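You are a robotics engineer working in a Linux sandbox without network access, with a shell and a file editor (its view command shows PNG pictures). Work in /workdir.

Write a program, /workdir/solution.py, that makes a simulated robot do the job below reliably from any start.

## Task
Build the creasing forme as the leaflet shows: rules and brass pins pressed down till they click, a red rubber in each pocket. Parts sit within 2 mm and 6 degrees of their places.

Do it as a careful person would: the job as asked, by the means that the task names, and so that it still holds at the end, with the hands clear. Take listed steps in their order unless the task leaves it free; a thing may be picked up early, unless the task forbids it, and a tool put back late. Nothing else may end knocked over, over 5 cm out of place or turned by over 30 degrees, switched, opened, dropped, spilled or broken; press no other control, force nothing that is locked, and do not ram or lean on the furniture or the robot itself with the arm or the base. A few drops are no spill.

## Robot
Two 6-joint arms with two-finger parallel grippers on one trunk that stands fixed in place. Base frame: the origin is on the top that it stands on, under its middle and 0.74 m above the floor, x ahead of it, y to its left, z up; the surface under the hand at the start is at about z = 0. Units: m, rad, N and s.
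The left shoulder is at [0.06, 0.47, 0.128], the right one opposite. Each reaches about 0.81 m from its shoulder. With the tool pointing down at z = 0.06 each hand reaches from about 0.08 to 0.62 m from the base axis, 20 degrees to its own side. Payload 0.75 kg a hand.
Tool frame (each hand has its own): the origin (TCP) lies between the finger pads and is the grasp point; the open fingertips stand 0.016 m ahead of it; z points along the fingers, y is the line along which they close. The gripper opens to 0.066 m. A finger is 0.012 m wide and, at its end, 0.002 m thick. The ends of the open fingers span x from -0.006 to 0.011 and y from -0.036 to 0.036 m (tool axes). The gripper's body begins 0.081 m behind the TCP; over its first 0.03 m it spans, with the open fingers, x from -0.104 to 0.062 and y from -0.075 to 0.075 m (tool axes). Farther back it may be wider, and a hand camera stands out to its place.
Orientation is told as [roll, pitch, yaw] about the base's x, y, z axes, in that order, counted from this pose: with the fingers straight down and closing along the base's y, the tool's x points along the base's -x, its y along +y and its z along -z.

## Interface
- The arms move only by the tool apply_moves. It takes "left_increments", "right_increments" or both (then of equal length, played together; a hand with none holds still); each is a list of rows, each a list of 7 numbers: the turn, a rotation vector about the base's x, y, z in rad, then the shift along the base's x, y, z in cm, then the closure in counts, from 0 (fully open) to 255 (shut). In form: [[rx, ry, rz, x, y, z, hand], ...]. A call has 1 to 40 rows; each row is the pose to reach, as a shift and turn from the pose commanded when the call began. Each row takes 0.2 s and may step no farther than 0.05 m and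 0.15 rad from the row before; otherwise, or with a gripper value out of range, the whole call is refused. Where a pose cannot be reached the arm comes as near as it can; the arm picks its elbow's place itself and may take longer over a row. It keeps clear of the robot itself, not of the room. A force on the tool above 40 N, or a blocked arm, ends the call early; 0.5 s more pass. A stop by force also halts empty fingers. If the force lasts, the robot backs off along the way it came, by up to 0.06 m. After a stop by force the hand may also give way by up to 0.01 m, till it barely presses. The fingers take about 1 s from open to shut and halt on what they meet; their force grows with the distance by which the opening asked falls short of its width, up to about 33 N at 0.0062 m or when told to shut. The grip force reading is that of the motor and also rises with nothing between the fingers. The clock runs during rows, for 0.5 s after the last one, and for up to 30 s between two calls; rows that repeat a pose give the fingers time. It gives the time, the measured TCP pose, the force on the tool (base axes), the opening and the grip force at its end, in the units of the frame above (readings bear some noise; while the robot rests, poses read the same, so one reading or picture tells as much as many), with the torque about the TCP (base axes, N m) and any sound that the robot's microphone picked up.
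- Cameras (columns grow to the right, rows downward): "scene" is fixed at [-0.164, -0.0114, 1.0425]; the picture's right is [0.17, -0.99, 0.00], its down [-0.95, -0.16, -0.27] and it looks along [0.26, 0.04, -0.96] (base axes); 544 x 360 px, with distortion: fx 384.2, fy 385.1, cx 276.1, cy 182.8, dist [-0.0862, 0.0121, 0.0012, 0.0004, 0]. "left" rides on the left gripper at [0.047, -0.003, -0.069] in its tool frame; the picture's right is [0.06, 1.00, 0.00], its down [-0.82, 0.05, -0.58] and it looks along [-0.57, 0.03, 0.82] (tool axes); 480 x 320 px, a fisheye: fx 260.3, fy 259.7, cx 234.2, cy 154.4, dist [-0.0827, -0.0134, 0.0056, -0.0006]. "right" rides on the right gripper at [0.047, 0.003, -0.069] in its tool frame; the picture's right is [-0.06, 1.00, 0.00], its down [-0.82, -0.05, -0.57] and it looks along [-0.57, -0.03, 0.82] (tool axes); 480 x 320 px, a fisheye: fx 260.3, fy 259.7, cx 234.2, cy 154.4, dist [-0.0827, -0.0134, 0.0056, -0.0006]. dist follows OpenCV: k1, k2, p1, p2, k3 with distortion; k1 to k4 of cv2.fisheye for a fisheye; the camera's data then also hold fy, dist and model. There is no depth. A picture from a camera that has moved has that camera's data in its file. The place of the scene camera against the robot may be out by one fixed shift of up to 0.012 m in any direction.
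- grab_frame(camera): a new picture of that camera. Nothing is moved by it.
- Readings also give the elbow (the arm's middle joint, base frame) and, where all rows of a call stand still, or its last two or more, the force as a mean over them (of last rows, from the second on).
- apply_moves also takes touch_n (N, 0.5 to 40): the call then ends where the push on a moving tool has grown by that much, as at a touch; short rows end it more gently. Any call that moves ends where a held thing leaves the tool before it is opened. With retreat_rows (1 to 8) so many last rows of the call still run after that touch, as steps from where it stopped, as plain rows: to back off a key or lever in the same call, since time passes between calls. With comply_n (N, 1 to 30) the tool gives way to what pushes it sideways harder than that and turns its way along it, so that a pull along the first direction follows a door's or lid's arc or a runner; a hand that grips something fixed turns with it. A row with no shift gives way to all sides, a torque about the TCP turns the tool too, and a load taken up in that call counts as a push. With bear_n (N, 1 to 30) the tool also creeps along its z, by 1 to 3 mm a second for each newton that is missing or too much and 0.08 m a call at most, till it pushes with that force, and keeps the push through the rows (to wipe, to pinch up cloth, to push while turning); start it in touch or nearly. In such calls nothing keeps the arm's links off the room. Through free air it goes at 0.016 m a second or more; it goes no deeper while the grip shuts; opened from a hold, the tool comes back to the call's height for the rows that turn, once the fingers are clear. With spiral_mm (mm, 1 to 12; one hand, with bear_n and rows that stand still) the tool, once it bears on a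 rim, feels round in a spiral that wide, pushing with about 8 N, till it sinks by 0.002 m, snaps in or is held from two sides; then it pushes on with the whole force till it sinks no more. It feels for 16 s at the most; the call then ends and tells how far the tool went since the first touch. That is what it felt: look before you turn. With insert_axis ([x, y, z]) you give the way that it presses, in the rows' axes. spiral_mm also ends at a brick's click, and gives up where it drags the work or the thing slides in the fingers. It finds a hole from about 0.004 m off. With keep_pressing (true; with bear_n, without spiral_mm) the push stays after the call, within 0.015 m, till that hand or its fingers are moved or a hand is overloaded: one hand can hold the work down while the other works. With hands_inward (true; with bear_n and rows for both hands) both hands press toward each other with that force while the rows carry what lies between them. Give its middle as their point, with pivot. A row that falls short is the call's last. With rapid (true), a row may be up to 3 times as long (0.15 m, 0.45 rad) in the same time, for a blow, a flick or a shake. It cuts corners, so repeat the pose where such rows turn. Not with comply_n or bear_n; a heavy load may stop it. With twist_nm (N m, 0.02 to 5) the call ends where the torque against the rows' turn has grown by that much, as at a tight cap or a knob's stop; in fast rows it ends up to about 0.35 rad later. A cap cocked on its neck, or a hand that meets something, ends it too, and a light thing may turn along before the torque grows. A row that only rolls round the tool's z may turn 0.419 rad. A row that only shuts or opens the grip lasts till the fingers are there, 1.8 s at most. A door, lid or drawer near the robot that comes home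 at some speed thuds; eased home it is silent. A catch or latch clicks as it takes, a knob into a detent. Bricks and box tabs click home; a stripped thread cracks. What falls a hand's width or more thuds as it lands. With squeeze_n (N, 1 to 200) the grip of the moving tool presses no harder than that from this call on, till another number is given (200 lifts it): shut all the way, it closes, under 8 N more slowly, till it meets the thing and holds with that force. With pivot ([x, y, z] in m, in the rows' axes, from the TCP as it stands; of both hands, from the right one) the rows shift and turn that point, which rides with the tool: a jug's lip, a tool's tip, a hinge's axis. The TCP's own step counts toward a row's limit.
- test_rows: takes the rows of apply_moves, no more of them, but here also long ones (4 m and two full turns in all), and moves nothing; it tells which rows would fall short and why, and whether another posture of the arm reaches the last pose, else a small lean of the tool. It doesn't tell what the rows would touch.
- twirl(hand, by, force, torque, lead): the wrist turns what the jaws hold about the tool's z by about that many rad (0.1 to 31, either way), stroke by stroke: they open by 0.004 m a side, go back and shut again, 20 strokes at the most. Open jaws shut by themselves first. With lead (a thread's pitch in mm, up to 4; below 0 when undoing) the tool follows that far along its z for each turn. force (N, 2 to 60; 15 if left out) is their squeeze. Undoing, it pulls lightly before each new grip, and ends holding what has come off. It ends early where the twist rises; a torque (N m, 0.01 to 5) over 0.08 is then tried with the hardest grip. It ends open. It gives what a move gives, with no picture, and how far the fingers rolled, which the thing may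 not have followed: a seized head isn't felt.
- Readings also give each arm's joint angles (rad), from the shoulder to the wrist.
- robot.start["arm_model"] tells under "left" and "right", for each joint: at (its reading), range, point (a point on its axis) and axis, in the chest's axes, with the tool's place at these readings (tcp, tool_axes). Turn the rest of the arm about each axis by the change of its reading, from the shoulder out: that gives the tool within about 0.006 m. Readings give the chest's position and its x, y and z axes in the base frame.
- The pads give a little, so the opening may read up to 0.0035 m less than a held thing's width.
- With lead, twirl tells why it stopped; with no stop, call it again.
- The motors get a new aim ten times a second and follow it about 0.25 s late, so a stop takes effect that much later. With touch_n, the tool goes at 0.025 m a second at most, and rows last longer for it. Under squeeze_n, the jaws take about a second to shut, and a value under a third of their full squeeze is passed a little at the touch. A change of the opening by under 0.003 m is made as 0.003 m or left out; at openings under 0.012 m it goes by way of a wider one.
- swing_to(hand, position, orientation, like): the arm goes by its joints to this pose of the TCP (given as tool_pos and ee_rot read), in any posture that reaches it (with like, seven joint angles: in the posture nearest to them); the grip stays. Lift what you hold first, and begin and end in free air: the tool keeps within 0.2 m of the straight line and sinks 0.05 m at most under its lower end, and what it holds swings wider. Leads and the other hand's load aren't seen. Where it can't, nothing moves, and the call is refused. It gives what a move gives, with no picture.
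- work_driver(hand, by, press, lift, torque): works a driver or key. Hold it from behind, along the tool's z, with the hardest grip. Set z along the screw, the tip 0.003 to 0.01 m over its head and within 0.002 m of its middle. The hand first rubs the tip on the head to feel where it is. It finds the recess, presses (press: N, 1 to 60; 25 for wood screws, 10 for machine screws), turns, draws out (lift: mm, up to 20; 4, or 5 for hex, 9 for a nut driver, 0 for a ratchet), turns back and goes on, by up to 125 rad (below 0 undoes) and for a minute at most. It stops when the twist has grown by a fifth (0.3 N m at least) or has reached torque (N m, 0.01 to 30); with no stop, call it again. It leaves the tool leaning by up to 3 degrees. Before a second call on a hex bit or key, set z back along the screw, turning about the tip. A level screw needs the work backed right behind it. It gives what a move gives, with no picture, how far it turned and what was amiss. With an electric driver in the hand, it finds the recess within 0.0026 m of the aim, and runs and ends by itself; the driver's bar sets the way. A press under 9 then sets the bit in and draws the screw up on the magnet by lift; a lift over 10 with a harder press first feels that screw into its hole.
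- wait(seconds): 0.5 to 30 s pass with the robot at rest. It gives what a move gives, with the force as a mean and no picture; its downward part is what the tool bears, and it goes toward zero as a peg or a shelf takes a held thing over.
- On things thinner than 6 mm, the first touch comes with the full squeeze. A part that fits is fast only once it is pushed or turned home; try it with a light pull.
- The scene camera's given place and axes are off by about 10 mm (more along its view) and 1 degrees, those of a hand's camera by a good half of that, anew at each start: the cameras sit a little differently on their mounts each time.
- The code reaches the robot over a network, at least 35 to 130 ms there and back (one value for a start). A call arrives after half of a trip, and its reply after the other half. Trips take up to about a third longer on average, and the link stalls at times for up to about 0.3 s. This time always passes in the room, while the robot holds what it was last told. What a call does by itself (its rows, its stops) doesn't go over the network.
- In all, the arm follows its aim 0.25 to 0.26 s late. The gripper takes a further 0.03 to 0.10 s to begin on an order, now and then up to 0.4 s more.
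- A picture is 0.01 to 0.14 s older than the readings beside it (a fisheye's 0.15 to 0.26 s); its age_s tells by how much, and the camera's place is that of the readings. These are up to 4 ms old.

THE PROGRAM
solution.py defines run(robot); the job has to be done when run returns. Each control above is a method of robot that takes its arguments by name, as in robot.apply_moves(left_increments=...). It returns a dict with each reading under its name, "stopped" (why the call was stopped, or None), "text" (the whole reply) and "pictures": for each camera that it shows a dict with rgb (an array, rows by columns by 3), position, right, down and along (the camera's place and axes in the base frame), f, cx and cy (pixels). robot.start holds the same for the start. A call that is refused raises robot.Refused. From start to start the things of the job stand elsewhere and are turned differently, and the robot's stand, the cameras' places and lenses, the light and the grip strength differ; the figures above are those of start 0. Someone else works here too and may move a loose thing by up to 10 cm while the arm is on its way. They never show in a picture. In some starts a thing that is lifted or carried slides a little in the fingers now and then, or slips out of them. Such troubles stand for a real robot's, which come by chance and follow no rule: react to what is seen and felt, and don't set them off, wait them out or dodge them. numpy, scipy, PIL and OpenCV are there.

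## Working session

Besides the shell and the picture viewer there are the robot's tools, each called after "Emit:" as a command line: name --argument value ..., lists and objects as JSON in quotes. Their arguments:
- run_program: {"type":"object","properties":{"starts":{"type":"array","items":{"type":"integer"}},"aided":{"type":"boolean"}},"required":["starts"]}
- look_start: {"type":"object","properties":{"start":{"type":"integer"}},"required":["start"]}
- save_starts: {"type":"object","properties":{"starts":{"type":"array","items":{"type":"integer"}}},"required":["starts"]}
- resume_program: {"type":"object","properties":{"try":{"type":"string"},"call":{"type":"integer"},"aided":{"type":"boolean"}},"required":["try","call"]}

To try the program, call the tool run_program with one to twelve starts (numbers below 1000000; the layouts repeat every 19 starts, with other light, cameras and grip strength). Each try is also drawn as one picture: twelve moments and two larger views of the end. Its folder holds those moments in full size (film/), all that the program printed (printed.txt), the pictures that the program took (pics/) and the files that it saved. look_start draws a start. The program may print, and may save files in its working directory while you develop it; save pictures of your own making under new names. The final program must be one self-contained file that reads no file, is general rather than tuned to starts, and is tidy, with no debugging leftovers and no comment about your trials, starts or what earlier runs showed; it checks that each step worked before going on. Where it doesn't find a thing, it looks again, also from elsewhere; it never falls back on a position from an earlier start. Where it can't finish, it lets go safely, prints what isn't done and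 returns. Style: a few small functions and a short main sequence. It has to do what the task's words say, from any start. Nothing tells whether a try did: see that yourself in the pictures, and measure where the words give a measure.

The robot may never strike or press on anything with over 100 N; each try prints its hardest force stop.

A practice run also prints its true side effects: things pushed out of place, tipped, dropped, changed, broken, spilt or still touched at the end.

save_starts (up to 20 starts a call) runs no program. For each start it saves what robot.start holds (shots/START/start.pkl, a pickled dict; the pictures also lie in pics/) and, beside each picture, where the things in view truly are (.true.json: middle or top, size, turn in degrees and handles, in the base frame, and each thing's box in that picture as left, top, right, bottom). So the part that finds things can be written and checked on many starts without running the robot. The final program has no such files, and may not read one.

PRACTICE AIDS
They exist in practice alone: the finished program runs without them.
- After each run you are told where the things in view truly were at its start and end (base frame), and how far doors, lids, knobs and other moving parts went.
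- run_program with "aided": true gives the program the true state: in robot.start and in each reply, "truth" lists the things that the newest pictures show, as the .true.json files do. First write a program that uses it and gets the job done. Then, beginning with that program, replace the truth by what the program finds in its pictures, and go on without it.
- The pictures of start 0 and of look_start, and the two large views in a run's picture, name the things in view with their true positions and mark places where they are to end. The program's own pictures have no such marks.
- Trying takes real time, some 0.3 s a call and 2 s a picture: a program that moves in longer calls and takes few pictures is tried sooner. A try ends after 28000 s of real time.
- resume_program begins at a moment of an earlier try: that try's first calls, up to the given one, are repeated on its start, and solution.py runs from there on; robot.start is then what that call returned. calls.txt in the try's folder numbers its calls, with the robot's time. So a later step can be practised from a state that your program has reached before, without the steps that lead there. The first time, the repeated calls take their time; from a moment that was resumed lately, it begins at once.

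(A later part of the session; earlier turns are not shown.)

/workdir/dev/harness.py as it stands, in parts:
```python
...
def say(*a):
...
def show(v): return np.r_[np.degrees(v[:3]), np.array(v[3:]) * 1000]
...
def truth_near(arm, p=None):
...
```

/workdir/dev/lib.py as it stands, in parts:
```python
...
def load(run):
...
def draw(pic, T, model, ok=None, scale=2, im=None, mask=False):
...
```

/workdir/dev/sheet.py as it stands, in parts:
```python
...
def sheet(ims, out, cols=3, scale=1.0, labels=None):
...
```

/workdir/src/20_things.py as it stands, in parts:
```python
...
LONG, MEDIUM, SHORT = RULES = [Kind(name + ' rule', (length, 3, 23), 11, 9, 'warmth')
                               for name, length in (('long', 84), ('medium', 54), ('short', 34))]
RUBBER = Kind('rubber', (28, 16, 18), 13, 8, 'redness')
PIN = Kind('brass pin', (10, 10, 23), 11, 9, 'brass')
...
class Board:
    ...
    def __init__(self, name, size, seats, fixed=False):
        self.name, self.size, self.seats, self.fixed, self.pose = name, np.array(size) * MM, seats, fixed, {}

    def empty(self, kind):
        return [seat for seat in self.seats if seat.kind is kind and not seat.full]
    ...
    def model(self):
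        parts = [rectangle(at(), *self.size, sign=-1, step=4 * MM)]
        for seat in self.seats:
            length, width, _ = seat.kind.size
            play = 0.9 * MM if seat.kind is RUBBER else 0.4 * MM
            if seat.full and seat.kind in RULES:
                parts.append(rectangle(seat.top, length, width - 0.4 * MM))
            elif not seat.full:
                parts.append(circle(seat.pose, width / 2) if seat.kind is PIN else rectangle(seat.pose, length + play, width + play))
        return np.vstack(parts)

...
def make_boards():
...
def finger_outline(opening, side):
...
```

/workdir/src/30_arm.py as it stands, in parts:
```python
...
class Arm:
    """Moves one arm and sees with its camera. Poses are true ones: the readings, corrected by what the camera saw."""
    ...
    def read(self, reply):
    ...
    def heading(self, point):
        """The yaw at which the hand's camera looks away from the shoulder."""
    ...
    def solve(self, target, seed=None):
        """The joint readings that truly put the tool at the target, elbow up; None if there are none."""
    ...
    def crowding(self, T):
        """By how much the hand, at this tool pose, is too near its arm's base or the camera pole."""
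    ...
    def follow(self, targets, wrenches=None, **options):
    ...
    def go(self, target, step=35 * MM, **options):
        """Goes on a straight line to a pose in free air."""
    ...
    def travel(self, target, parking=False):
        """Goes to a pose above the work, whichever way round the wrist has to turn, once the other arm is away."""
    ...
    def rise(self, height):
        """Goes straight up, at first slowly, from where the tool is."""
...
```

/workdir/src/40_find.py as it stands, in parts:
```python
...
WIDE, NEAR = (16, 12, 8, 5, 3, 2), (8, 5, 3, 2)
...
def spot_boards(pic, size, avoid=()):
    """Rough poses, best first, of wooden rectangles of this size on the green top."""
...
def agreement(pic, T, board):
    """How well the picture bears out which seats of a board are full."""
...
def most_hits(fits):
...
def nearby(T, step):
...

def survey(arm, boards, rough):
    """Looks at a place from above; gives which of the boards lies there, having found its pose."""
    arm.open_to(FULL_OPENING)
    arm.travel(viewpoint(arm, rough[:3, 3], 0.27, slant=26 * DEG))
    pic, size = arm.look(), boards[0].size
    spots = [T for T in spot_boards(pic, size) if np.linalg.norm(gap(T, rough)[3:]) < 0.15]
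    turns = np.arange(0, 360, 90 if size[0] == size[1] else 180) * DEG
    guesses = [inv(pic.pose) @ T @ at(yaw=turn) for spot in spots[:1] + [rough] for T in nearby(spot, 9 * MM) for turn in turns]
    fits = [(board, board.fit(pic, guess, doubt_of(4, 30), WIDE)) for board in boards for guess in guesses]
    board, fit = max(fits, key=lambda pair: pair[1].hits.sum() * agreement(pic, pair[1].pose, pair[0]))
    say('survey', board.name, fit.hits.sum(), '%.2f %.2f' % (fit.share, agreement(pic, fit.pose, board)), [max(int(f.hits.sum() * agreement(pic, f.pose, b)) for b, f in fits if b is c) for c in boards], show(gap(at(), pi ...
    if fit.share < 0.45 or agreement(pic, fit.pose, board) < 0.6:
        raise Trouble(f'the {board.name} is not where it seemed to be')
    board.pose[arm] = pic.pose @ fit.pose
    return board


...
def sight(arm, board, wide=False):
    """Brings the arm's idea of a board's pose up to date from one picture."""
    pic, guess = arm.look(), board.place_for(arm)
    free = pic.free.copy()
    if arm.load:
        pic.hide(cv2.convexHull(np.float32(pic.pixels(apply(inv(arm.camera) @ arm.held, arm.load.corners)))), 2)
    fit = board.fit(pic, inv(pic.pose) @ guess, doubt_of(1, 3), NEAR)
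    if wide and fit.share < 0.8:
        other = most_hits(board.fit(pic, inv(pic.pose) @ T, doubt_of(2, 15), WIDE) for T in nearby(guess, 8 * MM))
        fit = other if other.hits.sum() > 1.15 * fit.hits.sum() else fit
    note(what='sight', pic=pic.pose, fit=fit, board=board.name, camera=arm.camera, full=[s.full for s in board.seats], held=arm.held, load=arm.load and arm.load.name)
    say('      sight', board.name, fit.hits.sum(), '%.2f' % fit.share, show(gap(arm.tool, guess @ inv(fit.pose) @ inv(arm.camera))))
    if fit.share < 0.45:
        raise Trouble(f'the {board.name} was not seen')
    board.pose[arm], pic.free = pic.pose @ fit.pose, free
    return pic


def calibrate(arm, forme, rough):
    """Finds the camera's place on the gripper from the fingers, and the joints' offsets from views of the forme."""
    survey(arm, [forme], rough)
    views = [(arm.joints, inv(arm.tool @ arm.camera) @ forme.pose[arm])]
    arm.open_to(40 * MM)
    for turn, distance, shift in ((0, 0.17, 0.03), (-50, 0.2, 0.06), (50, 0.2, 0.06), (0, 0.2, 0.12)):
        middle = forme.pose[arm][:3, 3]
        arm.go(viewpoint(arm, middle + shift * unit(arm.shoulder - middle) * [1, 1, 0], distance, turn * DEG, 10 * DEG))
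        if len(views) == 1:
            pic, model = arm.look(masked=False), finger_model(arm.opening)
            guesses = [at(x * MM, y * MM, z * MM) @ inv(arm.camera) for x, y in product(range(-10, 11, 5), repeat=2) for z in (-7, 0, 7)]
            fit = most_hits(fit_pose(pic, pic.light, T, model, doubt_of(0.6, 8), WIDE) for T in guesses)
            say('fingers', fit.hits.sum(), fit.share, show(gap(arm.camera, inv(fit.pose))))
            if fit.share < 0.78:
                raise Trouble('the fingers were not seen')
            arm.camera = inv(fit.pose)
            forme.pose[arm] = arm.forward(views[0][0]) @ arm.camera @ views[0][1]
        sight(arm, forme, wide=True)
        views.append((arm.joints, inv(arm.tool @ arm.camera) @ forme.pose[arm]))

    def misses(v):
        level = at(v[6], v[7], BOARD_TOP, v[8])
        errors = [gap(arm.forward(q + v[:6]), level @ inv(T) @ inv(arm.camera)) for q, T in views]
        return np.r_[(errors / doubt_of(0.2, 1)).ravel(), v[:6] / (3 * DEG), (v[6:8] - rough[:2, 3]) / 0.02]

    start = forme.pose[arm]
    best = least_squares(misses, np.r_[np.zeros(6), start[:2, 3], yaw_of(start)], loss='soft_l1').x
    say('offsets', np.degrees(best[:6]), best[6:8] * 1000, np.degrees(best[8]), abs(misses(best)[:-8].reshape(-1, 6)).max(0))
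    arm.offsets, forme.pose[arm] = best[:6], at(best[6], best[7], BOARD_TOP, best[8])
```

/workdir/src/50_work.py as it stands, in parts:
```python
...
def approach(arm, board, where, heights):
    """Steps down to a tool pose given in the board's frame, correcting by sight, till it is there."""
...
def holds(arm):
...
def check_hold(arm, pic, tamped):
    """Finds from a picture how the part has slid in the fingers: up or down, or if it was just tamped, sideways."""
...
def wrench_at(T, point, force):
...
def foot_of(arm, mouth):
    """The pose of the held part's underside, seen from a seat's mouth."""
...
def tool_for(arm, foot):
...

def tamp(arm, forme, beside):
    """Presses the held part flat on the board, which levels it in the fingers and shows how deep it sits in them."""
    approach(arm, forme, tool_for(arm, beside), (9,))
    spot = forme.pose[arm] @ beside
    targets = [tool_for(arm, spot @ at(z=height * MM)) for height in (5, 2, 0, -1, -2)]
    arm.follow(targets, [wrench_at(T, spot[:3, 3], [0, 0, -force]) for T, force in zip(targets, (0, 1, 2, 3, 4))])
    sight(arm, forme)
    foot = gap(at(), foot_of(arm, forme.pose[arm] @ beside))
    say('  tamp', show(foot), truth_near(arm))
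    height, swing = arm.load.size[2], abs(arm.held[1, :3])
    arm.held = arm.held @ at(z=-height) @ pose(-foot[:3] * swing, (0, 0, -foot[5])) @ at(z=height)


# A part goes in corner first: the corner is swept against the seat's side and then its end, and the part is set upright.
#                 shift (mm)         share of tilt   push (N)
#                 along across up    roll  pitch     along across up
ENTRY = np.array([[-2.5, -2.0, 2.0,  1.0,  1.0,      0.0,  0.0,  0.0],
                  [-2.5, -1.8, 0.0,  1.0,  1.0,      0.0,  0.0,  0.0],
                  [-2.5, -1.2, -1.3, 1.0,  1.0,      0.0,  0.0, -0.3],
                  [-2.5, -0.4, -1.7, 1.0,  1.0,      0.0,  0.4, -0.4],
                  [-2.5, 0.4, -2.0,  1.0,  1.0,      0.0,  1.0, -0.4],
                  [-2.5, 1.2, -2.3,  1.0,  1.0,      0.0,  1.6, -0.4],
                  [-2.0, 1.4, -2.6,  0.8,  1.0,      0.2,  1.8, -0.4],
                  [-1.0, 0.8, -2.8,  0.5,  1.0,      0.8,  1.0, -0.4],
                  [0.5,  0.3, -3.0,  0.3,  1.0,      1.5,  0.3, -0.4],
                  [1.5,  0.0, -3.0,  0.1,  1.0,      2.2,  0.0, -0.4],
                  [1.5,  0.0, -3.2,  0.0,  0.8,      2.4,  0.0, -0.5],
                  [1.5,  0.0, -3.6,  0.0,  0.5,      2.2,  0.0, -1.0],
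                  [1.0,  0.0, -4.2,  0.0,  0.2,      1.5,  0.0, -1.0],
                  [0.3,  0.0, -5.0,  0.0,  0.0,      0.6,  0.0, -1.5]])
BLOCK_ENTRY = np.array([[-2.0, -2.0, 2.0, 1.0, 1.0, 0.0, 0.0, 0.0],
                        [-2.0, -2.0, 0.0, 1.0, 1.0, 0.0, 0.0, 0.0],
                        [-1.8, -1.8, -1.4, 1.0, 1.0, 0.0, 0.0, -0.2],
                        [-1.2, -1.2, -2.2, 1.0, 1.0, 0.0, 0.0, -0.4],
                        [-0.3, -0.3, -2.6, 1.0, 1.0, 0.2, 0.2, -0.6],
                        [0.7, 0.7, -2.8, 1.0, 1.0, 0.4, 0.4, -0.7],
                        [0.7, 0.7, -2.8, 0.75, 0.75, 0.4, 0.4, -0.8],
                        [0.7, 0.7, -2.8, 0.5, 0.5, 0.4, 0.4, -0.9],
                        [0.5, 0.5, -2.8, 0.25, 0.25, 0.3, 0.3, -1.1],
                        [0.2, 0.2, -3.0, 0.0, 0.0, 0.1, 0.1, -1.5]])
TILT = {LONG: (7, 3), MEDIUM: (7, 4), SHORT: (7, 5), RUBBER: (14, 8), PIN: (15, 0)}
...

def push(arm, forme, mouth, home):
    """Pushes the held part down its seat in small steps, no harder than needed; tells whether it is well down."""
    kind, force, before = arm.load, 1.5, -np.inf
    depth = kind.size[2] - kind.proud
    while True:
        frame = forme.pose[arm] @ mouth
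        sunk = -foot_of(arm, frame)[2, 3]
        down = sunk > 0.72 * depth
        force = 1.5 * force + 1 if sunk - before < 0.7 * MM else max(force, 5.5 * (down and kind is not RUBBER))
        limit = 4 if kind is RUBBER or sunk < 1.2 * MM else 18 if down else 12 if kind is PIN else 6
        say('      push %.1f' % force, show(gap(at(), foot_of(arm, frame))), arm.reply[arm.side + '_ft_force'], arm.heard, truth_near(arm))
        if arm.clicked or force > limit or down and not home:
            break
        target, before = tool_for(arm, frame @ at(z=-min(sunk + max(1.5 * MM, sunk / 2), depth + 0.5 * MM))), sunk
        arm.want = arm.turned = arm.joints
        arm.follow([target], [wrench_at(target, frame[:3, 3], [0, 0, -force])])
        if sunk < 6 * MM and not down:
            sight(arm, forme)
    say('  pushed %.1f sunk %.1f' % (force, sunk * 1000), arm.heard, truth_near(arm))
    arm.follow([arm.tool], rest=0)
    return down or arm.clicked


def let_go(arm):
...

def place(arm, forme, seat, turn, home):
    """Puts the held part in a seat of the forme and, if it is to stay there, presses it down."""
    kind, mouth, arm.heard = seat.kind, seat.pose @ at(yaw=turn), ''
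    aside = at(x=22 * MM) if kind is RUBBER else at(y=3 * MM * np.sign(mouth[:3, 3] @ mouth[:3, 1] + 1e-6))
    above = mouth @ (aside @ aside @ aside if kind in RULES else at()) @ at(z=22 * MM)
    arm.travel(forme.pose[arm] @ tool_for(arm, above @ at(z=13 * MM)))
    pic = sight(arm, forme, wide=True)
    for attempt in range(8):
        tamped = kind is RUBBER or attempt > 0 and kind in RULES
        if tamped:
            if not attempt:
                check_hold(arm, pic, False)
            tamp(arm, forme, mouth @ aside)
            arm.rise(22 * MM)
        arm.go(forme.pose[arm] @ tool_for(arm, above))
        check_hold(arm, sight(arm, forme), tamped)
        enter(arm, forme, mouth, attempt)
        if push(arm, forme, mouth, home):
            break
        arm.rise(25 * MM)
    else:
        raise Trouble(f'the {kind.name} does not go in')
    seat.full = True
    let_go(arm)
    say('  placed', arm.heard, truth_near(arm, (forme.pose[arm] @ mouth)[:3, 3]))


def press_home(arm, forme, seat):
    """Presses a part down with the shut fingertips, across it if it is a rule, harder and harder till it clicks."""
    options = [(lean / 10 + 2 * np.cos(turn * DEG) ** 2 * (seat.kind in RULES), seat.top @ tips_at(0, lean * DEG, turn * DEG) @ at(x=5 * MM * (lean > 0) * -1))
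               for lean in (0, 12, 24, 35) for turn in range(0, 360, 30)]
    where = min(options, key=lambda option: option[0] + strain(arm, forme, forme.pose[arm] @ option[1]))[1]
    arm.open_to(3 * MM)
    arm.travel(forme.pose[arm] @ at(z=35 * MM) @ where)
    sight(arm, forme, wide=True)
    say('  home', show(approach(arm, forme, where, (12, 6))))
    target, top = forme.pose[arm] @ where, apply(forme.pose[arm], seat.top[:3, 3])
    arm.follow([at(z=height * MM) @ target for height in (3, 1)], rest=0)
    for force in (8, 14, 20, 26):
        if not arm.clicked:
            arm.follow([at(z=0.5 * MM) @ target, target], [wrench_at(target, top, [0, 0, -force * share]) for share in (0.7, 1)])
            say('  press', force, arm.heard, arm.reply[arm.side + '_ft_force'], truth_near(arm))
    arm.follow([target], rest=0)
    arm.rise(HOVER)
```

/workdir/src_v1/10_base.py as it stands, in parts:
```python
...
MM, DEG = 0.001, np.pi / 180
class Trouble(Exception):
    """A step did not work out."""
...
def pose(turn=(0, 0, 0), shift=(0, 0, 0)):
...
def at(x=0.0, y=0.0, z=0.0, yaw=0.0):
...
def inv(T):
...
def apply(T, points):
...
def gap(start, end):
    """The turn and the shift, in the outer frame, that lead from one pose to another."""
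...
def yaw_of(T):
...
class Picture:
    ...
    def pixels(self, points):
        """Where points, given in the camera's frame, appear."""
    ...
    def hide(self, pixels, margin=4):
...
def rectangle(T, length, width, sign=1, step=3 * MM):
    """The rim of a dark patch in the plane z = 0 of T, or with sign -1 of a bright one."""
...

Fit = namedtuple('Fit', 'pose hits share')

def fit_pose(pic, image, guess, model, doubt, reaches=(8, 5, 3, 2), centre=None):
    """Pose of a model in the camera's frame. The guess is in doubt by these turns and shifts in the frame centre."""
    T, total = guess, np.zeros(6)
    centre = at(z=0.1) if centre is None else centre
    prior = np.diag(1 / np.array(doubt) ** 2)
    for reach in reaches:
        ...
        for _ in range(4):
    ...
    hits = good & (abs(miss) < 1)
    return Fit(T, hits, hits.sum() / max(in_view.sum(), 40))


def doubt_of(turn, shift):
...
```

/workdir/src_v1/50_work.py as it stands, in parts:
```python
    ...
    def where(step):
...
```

```bash
cd /workdir; tail -12 runs/025_start1/out.txt | cut -c1-250; echo; tail -12 runs/025_start5/out.txt | cut -c1-250; echo; grep -h -B1 '^T !!' runs/025*/out.txt | cut -c1-420; cat runs/025_start1/printed.txt | tail -30 | cut -c1-300; ls runs/025_start1
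```

```text
      sight forme 486 1.00 [-0.15 -0.27  0.54  3.8   3.31  1.25]
      sight forme 534 1.00 [ 0.21  0.32 -0.13  0.74 -2.14  0.82]
      sight forme 518 1.00 [-0.38 -0.53 -0.07 -5.08 -0.86  0.37]
      sight forme 552 1.00 [0.21 0.2  0.24 1.1  0.73 1.32]
offsets [ 1.25 -0.08 -0.65  2.49 -0.98 -2.  ] [163.46   0.01] -92.57524495917846 [1.06 1.29 0.58 2.5  0.88 0.37]
survey rack of long rules 257 0.70 0.92 [237, 133] [  0.3   -0.01 -56.19 216.3  314.07  21.14]
      sight rack of long rules 185 0.95 [-0.08  0.18 -0.1  -1.38 -2.82 -0.16]
      sight rack of long rules 142 0.89 [-0.2   0.05  0.17  0.12 -0.47  0.28]
      sight rack of long rules 121 0.86 [ 0.19 -0.31 -0.05 -0.37 -0.3   0.45]
      sight rack of long rules 96 0.83 [ 0.13 -0.2  -0.08 -0.85 -0.06 -0.17]
  pick long rule [ 0.34  0.01 -0.42 -0.49  0.1   0.06] opening 0.0016
    * 69.8 stopped in row 1 (left hand): the held thing left the tool; the commanded pose is now the measured one

      sight forme 297 0.61 [  0.25  -0.33  -1.22  13.81 -16.76   1.04]
      sight forme 297 0.68 [-0.07  0.07  0.39 -5.09  6.35 -1.63]
      sight forme 310 0.62 [-0.32  0.72  0.19  2.43 -3.1  -2.35]
      sight forme 333 0.56 [ 0.42  0.07  0.1  -2.97  2.53  1.89]
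offsets [-3.34 -0.16 -1.12 10.63 -1.64 -2.32] [434.82  62.89] -89.13440755811979 [0.69 1.75 0.78 1.43 1.08 1.15]
survey rack of long rules 267 0.79 0.94 [250, 131] [  -0.13   -0.14   72.64  408.82 -315.95   22.97]
      sight rack of long rules 204 0.98 [-0.02  0.23  0.06 -2.33  2.15  1.04]
      sight rack of long rules 213 0.96 [-0.22 -0.04  0.14 -0.57  0.25  0.23]
      sight rack of long rules 203 0.91 [ 0.08 -0.03 -0.08 -0.12  0.35  0.43]
      sight rack of long rules 156 0.83 [ 0.23 -0.02  0.1  -0.07 -0.05 -0.03]
  pick long rule [ 0.61 -0.35  0.13 -0.74  0.21 -1.29] opening 0.0018
      sight forme 132 0.44 [-0.06  0.11  0.63  2.76  1.    2.4 ]

    * 292.6 left hand out of reach, approached as far as the arm can: row 5 (row 5: the arm would meet the robot's body; short by 0.003 m and 0.0 rad)
T !! m 18 (-1, -1) the arm fell short
--
    * 353.9 left hand out of reach, approached as far as the arm can: row 7 (row 7: the arm would meet the robot's body; short by 0.003 m and 0.0 rad)
T !! m 12 (-1, -1) the arm fell short
--
    * 372.8 right hand out of reach, approached as far as the arm can: row 4 (row 4: the arm would meet the robot's body; short by 0.004 m and 0.14 rad)
T !! m 18 (1, -1) the arm fell short
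--
    * 449.2 right hand out of reach, approached as far as the arm can: row 3 (row 3: the arm would meet the robot's body; short by 0.002 m and 0.07 rad)
T !! m 12 (1, -1) the arm fell short
--
    * 523.1 right hand out of reach, approached as far as the arm can: row 3 (row 3: the arm would meet the robot's body; short by 0.003 m and 0.0 rad)
T !! s 18 (-1, -1) the arm fell short
Traceback (most recent call last):
  File "solution.py", line 1150, in run
    arm.travel(forme.pose[arm] @ tool_for(arm, above @ at(z=13 * MM)))
    ~~~~~~~~~~^^^^^^^^^^^^^^^^^^^^^^^^^^^^^^^^^^^^^^^^^^^^^^^^^^^^^^^^
  File "solution.py", line 461, in travel
    self.play(path)
    ~~~~~~~~~^^^^^^
  File "solution.py", line 427, in play
    raise Trouble(self.reply['stopped'] or 'the arm fell short')
<run_path>.Trouble: stopped in row 1 (left hand): the held thing left the tool; the commanded pose is now the measured one
calls.pkl
calls.txt
film
film.png
out.txt
pics
printed.txt
solution.py
```

```bash
cd /workdir; head -30 runs/025_start5/out.txt | cut -c1-200; cat dev/fitv.py; python3 dev/fitv.py 025_start5 | head -30
```

```text
survey forme 715 1.00 0.90 [642] [ -0.19  -1.53  92.5  433.32 -11.23  17.52]
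fingers 162 0.9101123595505618 [-0.21  0.09 -0.2   0.64  1.34  2.  ]
      sight forme 597 1.00 [ 0.31 -0.26  0.28  4.74  2.99 -1.61]
      sight forme 572 0.99 [ 0.02  0.46  0.05  1.49 -1.1   0.17]
      sight forme 633 1.00 [-0.19 -0.46 -0.11 -3.95 -1.38  1.43]
      sight forme 528 1.00 [-0.1   0.57 -0.01 -0.87 -0.14 -0.51]
offsets [-1.53  0.05 -0.4   1.63  0.43 -2.61] [435.02  -7.44] 91.29793210094489 [0.47 1.21 0.42 2.87 0.94 0.82]
survey forme 428 0.56 0.85 [361] [ -2.26 -11.91 -88.64 450.52  15.11  -6.4 ]
fingers 166 0.9325842696629213 [-0.27  0.13  0.42 -8.61  2.53 -3.94]
      sight forme 297 0.61 [  0.25  -0.33  -1.22  13.81 -16.76   1.04]
      sight forme 297 0.68 [-0.07  0.07  0.39 -5.09  6.35 -1.63]
      sight forme 310 0.62 [-0.32  0.72  0.19  2.43 -3.1  -2.35]
      sight forme 333 0.56 [ 0.42  0.07  0.1  -2.97  2.53  1.89]
offsets [-3.34 -0.16 -1.12 10.63 -1.64 -2.32] [434.82  62.89] -89.13440755811979 [0.69 1.75 0.78 1.43 1.08 1.15]
survey rack of long rules 267 0.79 0.94 [250, 131] [  -0.13   -0.14   72.64  408.82 -315.95   22.97]
      sight rack of long rules 204 0.98 [-0.02  0.23  0.06 -2.33  2.15  1.04]
      sight rack of long rules 213 0.96 [-0.22 -0.04  0.14 -0.57  0.25  0.23]
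      sight rack of long rules 203 0.91 [ 0.08 -0.03 -0.08 -0.12  0.35  0.43]
      sight rack of long rules 156 0.83 [ 0.23 -0.02  0.1  -0.07 -0.05 -0.03]
  pick long rule [ 0.61 -0.35  0.13 -0.74  0.21 -1.29] opening 0.0018
      sight forme 132 0.44 [-0.06  0.11  0.63  2.76  1.    2.4 ]
"""fitv.py RUN i j k ... -> v/a.png: whole hand pictures with the board's fitted model"""
import sys; sys.path.insert(0,'/workdir/dev')
from lib import *
forme,racks=make_boards(); B={b.name:b for b in [forme]+racks+[LooseRubber()]}; K={k.name:k for k in RULES+[PIN,RUBBER]}
want=[int(a) for a in sys.argv[2:]]; i=-1; ims=[]; lab=[]; c=0
for n,k,r in load(sys.argv[1]):
    if n!='note': i+=1
    if n=='grab_frame': pic=Picture(r['pictures'][k['camera']])
    if n=='note' and k['what']=='sight':
      if not want: print(i,k['board'],k['fit']['hits'].sum(),round(k['fit']['share'],2),k['load'])
      if i in want:
        b=B[k['board']]
        for s,f in zip(b.seats,k['full']): s.full=f
        T=k['fit']['pose']; im=draw(pic,T,outline(RUBBER.corners,T) if b.name=='rubber' else b.model(),None if b.name=='rubber' else k['fit']['hits'],2)
        if k['load']:
            H=inv(k['camera'])@k['held']; m=outline(K[k['load']].corners,H); im=draw(pic,H,m,np.zeros(len(m),bool),2,im)
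        ims.append(im); lab.append(i)
if want: sheet(ims,'/workdir/v/a.png',2,1,lab)
8 forme 597 1.0 None
10 forme 572 0.99 None
12 forme 633 1.0 None
14 forme 528 1.0 None
20 forme 297 0.61 None
22 forme 297 0.68 None
24 forme 310 0.62 None
26 forme 333 0.56 None
32 rack of long rules 204 0.98 None
34 rack of long rules 213 0.96 None
36 rack of long rules 203 0.91 None
38 rack of long rules 156 0.83 None
43 forme 132 0.44 long rule
```

View /workdir/runs/025_start1/film.png

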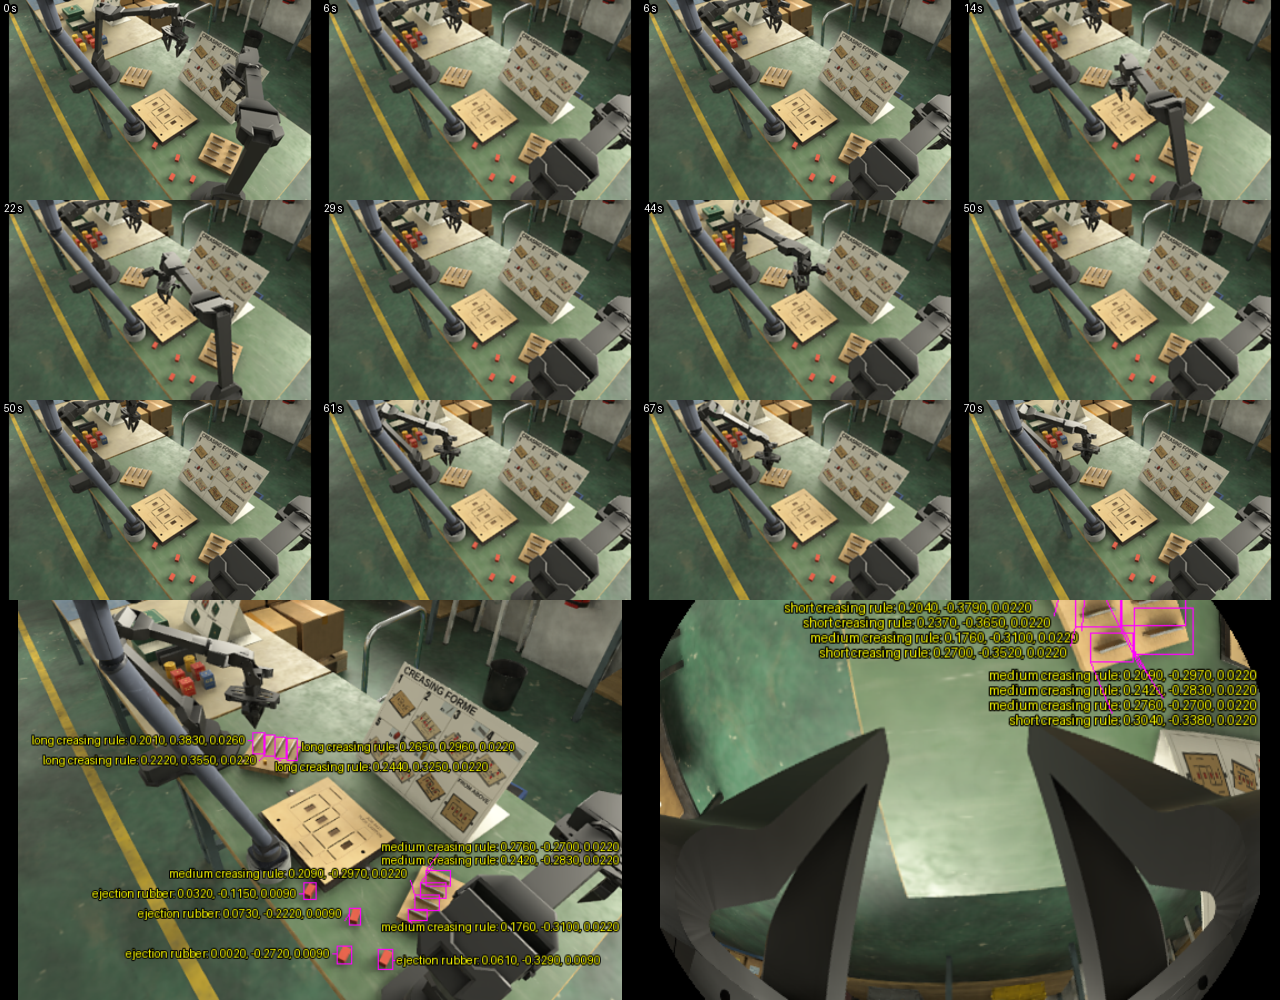

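```bash
cd /workdir; cat dev/lib.py; cat runs/025_start5/calls.txt | sed -n 14,22p | cut -c1-150; python3 - <<'E'
import sys; sys.path.insert(0,'dev')
from lib import *
forme,racks=make_boards()
L=[(n,k,r) for n,k,r in load('025_start5') if n!='note']
for i,(n,k,r) in enumerate(L[:22]):
    if n=='grab_frame': print(i,k)
pic=Picture(L[18][2]['pictures']['right'])
sp=spot_boards(pic,forme.size); print([ (T[:3,3], np.degrees(yaw_of(T))) for T in sp])
im=draw(pic,inv(pic.pose)@sp[0],forme.model(),None,2)
sheet([im],'v/a.png',1,1,[0])
E
```

```text
import glob, pickle, sys
for f in sorted(glob.glob('/workdir/src/*.py')): exec(compile(open(f).read(), f, 'exec'))
from sheet import sheet
np.set_printoptions(precision=2, suppress=True, linewidth=200)
def show(v): return np.r_[np.degrees(v[:3]), np.array(v[3:]) * 1000]
def load(run):
    out = []; f = open(glob.glob(f'/workdir/runs/{run}*/calls.pkl')[0], 'rb')
    while True:
        try: out.append(pickle.load(f))
        except Exception: return out
def draw(pic, T, model, ok=None, scale=2, im=None, mask=False):
    if im is None:
        im = pic.rgb[:, :, ::-1].copy()
        if mask: im[pic.free == 0] = im[pic.free == 0] // 2 + np.uint8([60, 0, 0])
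        im = cv2.resize(im, None, fx=scale, fy=scale, interpolation=cv2.INTER_CUBIC)
    P = model[:, 0] if model.ndim == 3 else model
    for k, u in enumerate(pic.pixels(apply(T, P))):
        u = (u + .5) * scale - .5
        if abs(u).max() < 3000: cv2.circle(im, (int(u[0] * 16), int(u[1] * 16)), 14, (0, 255, 0) if ok is None or ok[k] else (0, 0, 255), -1, cv2.LINE_AA, 4)
    return im
14 23.5 s grab_frame
15 26.8 s apply_moves
16 30.0 s apply_moves
17 30.0 s grab_frame
18 33.0 s apply_moves
19 33.0 s grab_frame
20 34.0 s grab_frame
21 36.9 s apply_moves
22 36.9 s grab_frame
3 {'camera': 'scene'}
5 {'camera': 'left'}
7 {'camera': 'left'}
8 {'camera': 'left'}
10 {'camera': 'left'}
12 {'camera': 'left'}
14 {'camera': 'left'}
17 {'camera': 'right'}
19 {'camera': 'right'}
20 {'camera': 'right'}Traceback (most recent call last):
  File "<stdin>", line 7, in <module>
KeyError: 'right'
```

```bash
cd /workdir; python3 - <<'E'
import sys; sys.path.insert(0,'dev')
from lib import *
forme,racks=make_boards()
L=[(n,k,r) for n,k,r in load('025_start5') if n!='note']
pic=Picture(L[17][2]['pictures']['right'])
sp=spot_boards(pic,forme.size); print([ (T[:3,3], np.degrees(yaw_of(T))) for T in sp])
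im=draw(pic,inv(pic.pose)@sp[0],forme.model(),None,2)
im2=draw(pic,inv(pic.pose)@at(.435,-.0074,.018,91.3*DEG),forme.model(),None,2)
sheet([im,im2],'v/a.png',2,1,[0,1])
E
```

```text
[(array([ 0.45, -0.07,  0.02]), np.float64(89.99999999999999))]
```

View /workdir/v/a.png

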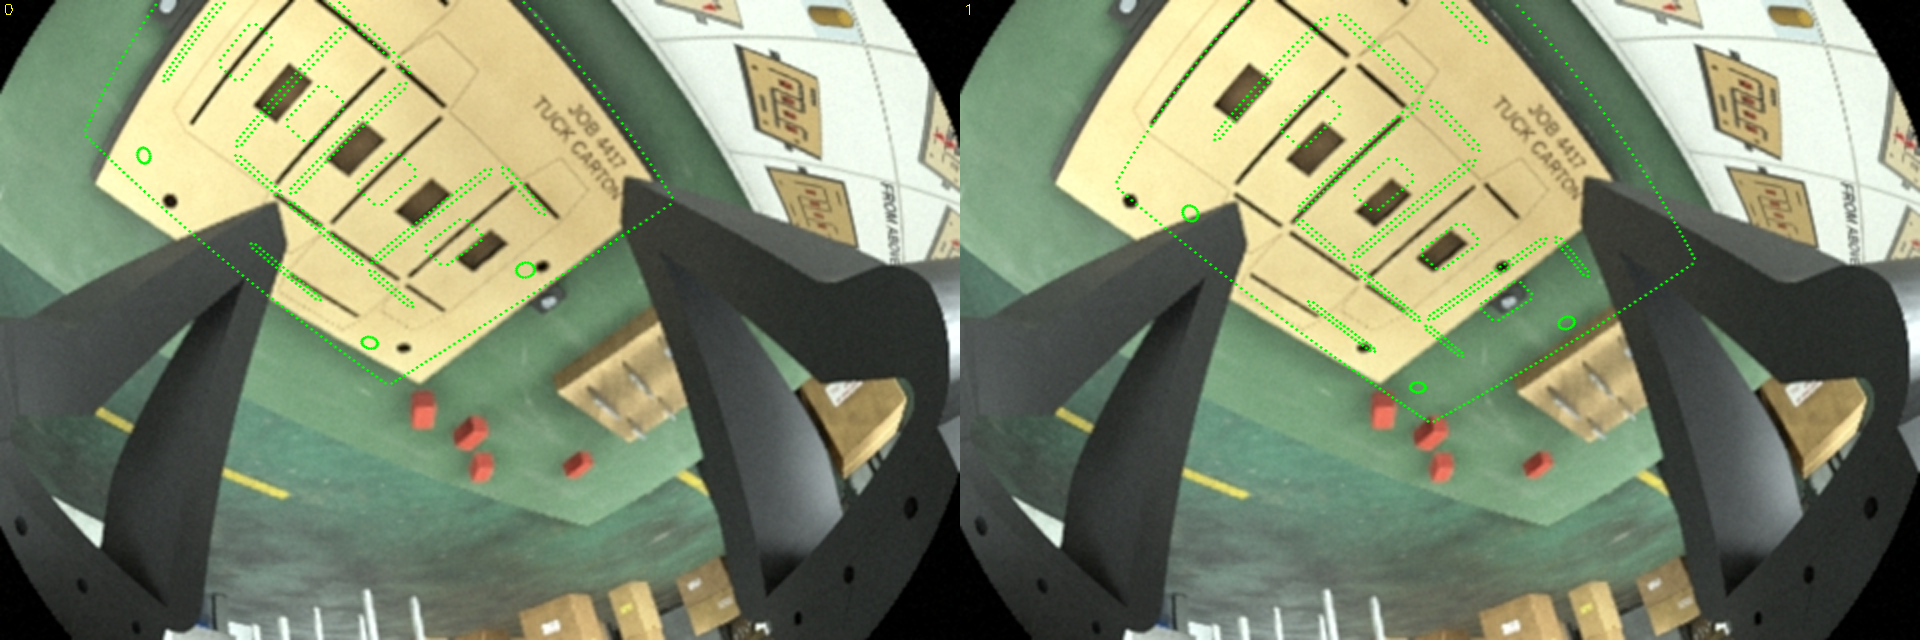

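```bash
cd /workdir; cat > dev/t8.py <<'E'
import sys,os,time; sys.path.insert(0,'/workdir/dev')
from lib import *
def hand_pic(r,side,cam0,opening=0.066):
    pic=Picture(r['pictures'][side]); rows, columns = np.indices(pic.free.shape)
    pic.free[np.hypot(columns - pic.centre[0], rows - pic.centre[1]) > 0.88 * pic.focal[0]] = 0
    for s in (1,-1): pic.hide(pic.pixels(apply(inv(cam0), finger_outline(opening, s))), 3)
    return pic
for run in sorted(os.listdir('runs')):
    if run[:3] not in ('023','024','025'): continue
    L=[x for x in load(run+'/../'+run) if x[0]!='note'] if 0 else None
    f=open(f'runs/{run}/calls.pkl','rb'); L=[]
    while len(L)<34:
        try: x=pickle.load(f)
        except Exception: break
        if x[0]!='note': L.append(x)
    if 'arm_model' not in L[0][2] : continue
    class R: start=L[0][2]
    try: arms={s:Arm(R,s) for s in ('left','right')}
    except Exception as e: print(run,e); continue
    op={'left':.066,'right':.066}; cnt=0
    for i,(n,k,r) in enumerate(L):
        if n=='apply_moves': op={s:r[s+'_opening'] for s in op}
        if n=='grab_frame' and k['camera']!='scene' and op[k['camera']]>.06:
            forme,racks=make_boards(); boards=[forme] if cnt<2 else racks; cnt+=1
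            pic=hand_pic(r,k['camera'],arms[k['camera']].camera); size=boards[0].size
            spots=spot_boards(pic,size)
            if not spots: print(run,i,'none'); continue
            turns = np.arange(0, 360, 90 if size[0] == size[1] else 180) * DEG
            out=[]
            rim=rectangle(at(), *size, sign=-1, step=4*MM)
            for mode in (0,1):
                t0=time.time()
                G=[inv(pic.pose)@T for T in nearby(spots[0],9*MM)]
                if mode: G=[most_hits(fit_pose(pic,pic.warmth,T,rim,doubt_of(4,30),(30,22)+WIDE) for T in G).pose]
                fits=[(b,b.fit(pic,T@at(yaw=t),doubt_of(4,30),WIDE if not mode else NEAR)) for b in boards for T in G for t in turns]
                b,fit=max(fits,key=lambda p:p[1].hits.sum()*agreement(pic,p[1].pose,p[0]))
                out.append('%s %d %.2f y%.0f %.1fs'%(b.name[:12],fit.hits.sum(),fit.share,np.degrees(yaw_of(pic.pose@fit.pose)),time.time()-t0))
            print(run,i,out)
E
python3 dev/t8.py
```

```text
023_start0 'left'
024_start1 5 ['forme 782 1.00 y-88 0.5s', 'forme 782 1.00 y-88 0.2s']
024_start1 17 ['forme 707 0.99 y-89 0.5s', 'forme 707 0.99 y-89 0.2s']
024_start1 30 ['rack of long 246 0.70 y-53 1.0s', 'rack of long 246 0.70 y-53 0.2s']
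024_start3 5 ['forme 742 0.99 y94 0.5s', 'forme 742 0.99 y94 0.2s']
024_start3 17 ['forme 760 0.99 y93 0.5s', 'forme 760 0.99 y93 0.2s']
024_start3 30 ['rack of long 230 0.62 y61 1.0s', 'rack of long 262 0.71 y60 0.2s']
024_start8 5 ['forme 724 0.99 y-89 0.5s', 'forme 724 0.99 y-89 0.2s']
024_start8 17 ['forme 747 1.00 y-91 0.5s', 'forme 747 1.00 y-91 0.2s']
024_start8 30 ['rack of shor 260 0.71 y-122 1.0s', 'rack of shor 261 0.71 y-122 0.2s']
024_start8 32 ['rack of long 123 0.34 y161 1.0s', 'rack of shor 106 0.28 y162 0.2s']
025_start1 5 ['forme 780 1.00 y-88 0.5s', 'forme 780 1.00 y-88 0.2s']
025_start1 17 ['forme 710 0.99 y-89 0.5s', 'forme 710 0.99 y-89 0.2s']
025_start1 30 ['rack of long 248 0.69 y-53 1.0s', 'rack of long 248 0.69 y-53 0.2s']
025_start12 5 ['forme 764 0.98 y89 0.5s', 'forme 764 0.98 y89 0.2s']
025_start12 17 ['forme 693 0.99 y90 0.5s', 'forme 693 0.99 y90 0.2s']
025_start12 30 ['rack of long 223 0.62 y97 1.1s', 'rack of long 223 0.62 y97 0.2s']
025_start15 5 ['forme 762 1.00 y-90 0.5s', 'forme 762 1.00 y-90 0.2s']
025_start15 17 ['forme 713 0.99 y-88 0.5s', 'forme 713 0.99 y-88 0.2s']
025_start15 30 ['rack of shor 218 0.66 y-78 1.0s', 'rack of shor 218 0.66 y-78 0.2s']
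025_start15 32 none
025_start17 5 ['forme 653 1.00 y-92 0.5s', 'forme 653 1.00 y-92 0.2s']
025_start17 17 ['forme 689 1.00 y-92 0.5s', 'forme 689 1.00 y-92 0.2s']
025_start17 30 ['rack of shor 293 0.82 y-66 1.0s', 'rack of shor 291 0.81 y-66 0.2s']
025_start17 33 ['rack of long 217 0.63 y-100 1.0s', 'rack of long 215 0.63 y-100 0.2s']
025_start2 5 ['forme 689 0.98 y-92 0.5s', 'forme 689 0.98 y-92 0.2s']
025_start2 17 ['forme 696 1.00 y-90 0.5s', 'forme 696 1.00 y-90 0.2s']
025_start2 30 ['rack of shor 234 0.63 y-78 1.0s', 'rack of shor 235 0.63 y-78 0.2s']
025_start2 33 ['rack of long 239 0.65 y-67 0.9s', 'rack of long 240 0.65 y-67 0.2s']
025_start3 5 ['forme 742 0.99 y94 0.5s', 'forme 742 0.99 y94 0.2s']
025_start3 17 ['forme 760 0.99 y93 0.5s', 'forme 760 0.99 y93 0.2s']
025_start3 30 ['rack of long 227 0.62 y61 1.0s', 'rack of long 223 0.61 y61 0.2s']
025_start5 5 ['forme 715 1.00 y93 0.5s', 'forme 715 1.00 y93 0.2s']
025_start5 17 ['forme 711 0.97 y90 0.5s', 'forme 711 0.97 y90 0.2s']
025_start5 30 ['rack of long 276 0.77 y75 1.0s', 'rack of long 273 0.76 y75 0.2s']
025_start8 5 ['forme 725 1.00 y-89 0.5s', 'forme 725 1.00 y-89 0.2s']
025_start8 17 ['forme 743 1.00 y-91 0.5s', 'forme 743 1.00 y-91 0.2s']
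025_start8 30 ['rack of shor 262 0.71 y-122 1.0s', 'rack of shor 262 0.71 y-122 0.2s']
025_start8 32 ['rack of shor 115 0.31 y-108 1.0s', 'rack of long 99 0.27 y73 0.2s']
```

```bash
cd /workdir; python3 - <<'E'
import re
def sub(path, old, new):
    s=open(path).read(); assert s.count(old)==1,(path,old,s.count(old)); open(path,'w').write(s.replace(old,new))
F='src/40_find.py'
sub(F,'''def survey(arm, boards, rough):''','''def survey(arm, boards, rough, least=0.45):''')
sub(F,'''    guesses = [inv(pic.pose) @ T @ at(yaw=turn) for spot in spots[:1] + [rough] for T in nearby(spot, 9 * MM) for turn in turns]
    fits = [(board, board.fit(pic, guess, doubt_of(4, 30), WIDE)) for board in boards for guess in guesses]
''','''    guesses = [inv(pic.pose) @ T for spot in spots[:1] + [rough] for T in nearby(spot, 9 * MM)]
    guesses.append(most_hits(fit_pose(pic, pic.warmth, T, boards[0].rim, doubt_of(4, 30), (30, 22) + WIDE) for T in guesses).pose)
    fits = [(board, board.fit(pic, T @ at(yaw=turn), doubt_of(4, 30), WIDE)) for board, T, turn in product(boards, guesses, turns)]
''')
sub(F,"if fit.share < 0.45 or agreement","if fit.share < least or agreement")
sub(F,"    survey(arm, [forme], rough)\n","    survey(arm, [forme], rough, 0.8)\n")
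sub(F,'''    if fit.share < 0.45:
        raise Trouble(f'the {board.name} was not seen')
    board.pose[arm], pic.free = pic.pose @ fit.pose, free
    return pic
''','''    if fit.share < 0.45 and not board.fixed and (wide or fit.seen > 60):
        raise Trouble(f'the {board.name} was not seen')
    board.pose[arm], pic.free = pic.pose @ fit.pose if fit.share > 0.45 else guess, free
    return pic
''')
F='src/10_base.py'
sub(F,"'pose hits share'","'pose hits seen share'")
sub(F,"Fit(T, hits, hits.sum() / max(in_view.sum(), 40))","Fit(T, hits, in_view.sum(), hits.sum() / max(in_view.sum(), 30))")
F='src/20_things.py'
sub(F,"fixed, {}\n","fixed, {}\n        self.rim = rectangle(at(), *self.size, sign=-1, step=4 * MM)\n")
sub(F,"parts = [rectangle(at(), *self.size, sign=-1, step=4 * MM)]","parts = [self.rim]")
F='src/50_work.py'
s=open(F).read()
a=s.index('def tamp('); b=s.index('def push(')
s=s[:a]+'''def tamp(arm, forme, beside):
    """Presses the held part flat on the board, which levels it in the fingers and shows how deep it sits in them."""
    approach(arm, forme, tool_for(arm, beside), (9,))
    spot, force = forme.pose[arm] @ beside, 7 if arm.load is SHORT else 4.5
    targets = [tool_for(arm, spot @ at(z=height * MM)) for height in (5, 2, 0, -1, -2)]
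    arm.follow(targets, [wrench_at(T, spot[:3, 3], [0, 0, -force * k / 4]) for k, T in enumerate(targets)])
    sight(arm, forme)
    foot = gap(at(), foot_of(arm, forme.pose[arm] @ beside))
    say('  tamp', show(foot), truth_near(arm))
    height, swing = arm.load.size[2], abs(arm.held[1, :3])
    arm.held = arm.held @ at(z=-height) @ pose(-foot[:3] * swing, (0, 0, -foot[5])) @ at(z=height)
    arm.rise(22 * MM)


# A part goes in corner first: the corner is swept against the seat's side and then its end, and the part is set upright.
#                                shift (mm)        share of tilt  push (N)
#                                along across up   roll  pitch    along across up
RULE_ENTRY = np.split(np.array([[-3.0, -1.5, 2.0, 1.00, 1.00, 0.0, 0.0, 0.0],
                                [-3.0, -1.5, 0.0, 1.00, 1.00, 0.0, 0.0, 0.0],
                                [-3.0, -1.3, -1.3, 1.00, 1.00, 0.0, 0.0, -0.4],
                                [-3.0, -0.6, -1.8, 1.00, 1.00, 0.0, 0.3, -0.8],
                                [-3.0, 0.2, -2.0, 1.00, 1.00, 0.0, 0.7, -1.0],
                                [-3.0, 0.8, -2.0, 1.00, 1.00, 0.0, 1.0, -1.0],
                                [-3.0, 1.0, -2.2, 0.75, 1.00, 0.0, 1.1, -1.0],
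                                [-3.0, 1.0, -2.4, 0.50, 1.00, 0.0, 1.1, -1.0],
                                [-3.0, 1.0, -2.7, 0.30, 1.00, 0.0, 1.0, -1.0],
                                [-3.0, 0.7, -3.0, 0.15, 1.00, 0.0, 0.7, -0.8],
                                [-3.0, 0.3, -3.3, 0.00, 1.00, 0.0, 0.3, -0.6],
                                [-1.5, 0.0, -3.5, 0.00, 1.00, 0.3, 0.0, -0.3],
                                [0.0, 0.0, -3.5, 0.00, 1.00, 0.8, 0.0, -0.3],
                                [1.2, 0.0, -3.5, 0.00, 1.00, 1.2, 0.0, -0.3],
                                [1.4, 0.0, -3.5, 0.00, 0.70, 1.3, 0.0, -0.3],
                                [1.4, 0.0, -3.7, 0.00, 0.45, 1.3, 0.0, -0.5],
                                [1.2, 0.0, -4.0, 0.00, 0.20, 1.2, 0.0, -0.8],
                                [0.5, 0.0, -5.0, 0.00, 0.00, 0.5, 0.0, -1.2]]), (6, 11, 14))
BLOCK_ENTRY = [np.array([[-2.0, -2.0, 2.0, 1.00, 1.00, 0.0, 0.0, 0.0],
                         [-2.0, -2.0, 0.0, 1.00, 1.00, 0.0, 0.0, 0.0],
                         [-1.8, -1.8, -1.4, 1.00, 1.00, 0.0, 0.0, -0.2],
                         [-1.2, -1.2, -2.2, 1.00, 1.00, 0.0, 0.0, -0.4],
                         [-0.3, -0.3, -2.6, 1.00, 1.00, 0.2, 0.2, -0.6],
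                         [0.7, 0.7, -2.8, 1.00, 1.00, 0.4, 0.4, -0.7],
                         [0.7, 0.7, -2.8, 0.75, 0.75, 0.4, 0.4, -0.8],
                         [0.7, 0.7, -2.8, 0.50, 0.50, 0.4, 0.4, -0.9],
                         [0.5, 0.5, -2.8, 0.25, 0.25, 0.3, 0.3, -1.1],
                         [0.2, 0.2, -3.0, 0.00, 0.00, 0.1, 0.1, -1.5]])]
TILT = {LONG: (12, 5), MEDIUM: (12, 7), SHORT: (12, 10), RUBBER: (14, 8), PIN: (15, 0)}


def tilted(arm, mouth, signs, step):
    """The tool pose for a step of an entry that leads with the corner on this side."""
    corner, (roll, pitch) = arm.load.size / 2 * signs * [1, 1, 0], TILT[arm.load] * step[3:5] * signs[1::-1] * DEG
    return tool_for(arm, mouth @ pose((0, pitch, 0), corner + step[:3] * signs * MM) @ pose((-roll, 0, 0)) @ at(*-corner))


def corners_in_reach(arm, frame):
    """The sides of the corners with which the held part can lead, those toward the shoulder first."""
    inward, found = np.where((arm.shoulder - frame[:3, 3]) @ frame[:3, :2] > 0, 1, -1), []
    for way in ((0, 1), (0, -1)) if arm.load is PIN else ((1, 1), (1, -1), (-1, 1), (-1, -1)):
        T = tilted(arm, frame, np.r_[inward * way, 1], RULE_ENTRY[0][0])
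        joints = arm.solve(at(z=12 * MM) @ T, arm.want)
        if joints is not None and joints[2] > min(0.8, arm.want[2] - 0.1):
            found.append((arm.crowding(T) // (6 * MM), len(found), np.r_[inward * way, 1]))
    if not found:
        raise Trouble(f'the {arm.load.name} cannot be tilted at its seat')
    return [signs for _, _, signs in sorted(found)]


def enter(arm, forme, mouth, attempt):
    """Leads the held part into the mouth of its seat; if attempts fail, by other corners too."""
    if arm.load is PIN:
        spin = at(yaw=arm.heading((forme.pose[arm] @ mouth)[:3, 3]) - yaw_of(forme.pose[arm] @ mouth))
        mouth, arm.held = mouth @ spin, arm.held @ spin
    corners, stages = corners_in_reach(arm, forme.pose[arm] @ mouth), RULE_ENTRY if arm.load in RULES else BLOCK_ENTRY
    signs = corners[attempt % 2 * (attempt // 2 + 1) % len(corners)]
    corner = arm.load.size / 2 * signs * [1, 1, 0]
    miss = approach(arm, forme, tilted(arm, mouth, signs, stages[0][0]), (12, 6, 1.5))
    say('  enter', attempt, len(corners), signs, 'q2 %.2f' % arm.joints[2], 'miss', show(miss)[3:])
    for stage in stages:
        frame = forme.pose[arm] @ mouth
        targets = [tilted(arm, frame, signs, step) for step in stage]
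        arm.follow(targets, [wrench_at(T, apply(frame, corner * step[3:5].max()), frame[:3, :3] @ (step[5:] * signs))
                             for T, step in zip(targets, stage)])
        sight(arm, forme)
        beyond = (apply(foot_of(arm, forme.pose[arm] @ mouth), corner) - corner) * signs
        say('    stage', beyond * 1000, truth_near(arm))
        if (beyond[:2] > 3.5 * MM).any():
            raise Trouble('the corner slid over the seat')
    return mouth


'''+s[b:]
a=s.index('def place('); b=s.index('def press_home(')
s=s[:a]+'''def place(arm, forme, seat, turn, home):
    """Puts the held part in a seat of the forme and, if it is to stay there, presses it down."""
    kind, mouth, arm.heard = seat.kind, seat.pose @ at(yaw=turn), ''
    aside = at(x=22 * MM) if kind is RUBBER else at(y=8 * MM * np.sign(mouth[:3, 3] @ mouth[:3, 1] + 1e-6))
    for attempt in range(10):
        try:
            above = mouth @ (aside if kind in RULES else at()) @ at(z=22 * MM)
            arm.travel(forme.pose[arm] @ tool_for(arm, above @ at(z=13 * MM)))
            check_hold(arm, sight(arm, forme, wide=True), False)
            if kind is not PIN:
                tamp(arm, forme, mouth @ aside)
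                arm.go(forme.pose[arm] @ tool_for(arm, above))
                check_hold(arm, sight(arm, forme), True)
            mouth = enter(arm, forme, mouth, attempt)
            if push(arm, forme, mouth, home):
                seat.full = True
                let_go(arm)
                say('  placed', attempt, arm.heard, truth_near(arm, (forme.pose[arm] @ mouth)[:3, 3]))
                return
        except Trouble as trouble:
            say('  failed', trouble)
            if not holds(arm):
                raise
        arm.rise(30 * MM)
    raise Trouble(f'the {kind.name} does not go in')


'''+s[b:]
open(F,'w').write(s)
E
grep -n "def press_home" -A22 src/50_work.py | head -5
```

```text
277:def press_home(arm, forme, seat):
278-    """Presses a part down with the shut fingertips, across it if it is a rule, harder and harder till it clicks."""
279-    options = [(lean / 10 + 2 * np.cos(turn * DEG) ** 2 * (seat.kind in RULES), seat.top @ tips_at(0, lean * DEG, turn * DEG) @ at(x=5 * MM * (lean > 0) * -1))
280-               for lean in (0, 12, 24, 35) for turn in range(0, 360, 30)]
281-    where = min(options, key=lambda option: option[0] + strain(arm, forme, forme.pose[arm] @ option[1]))[1]
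```

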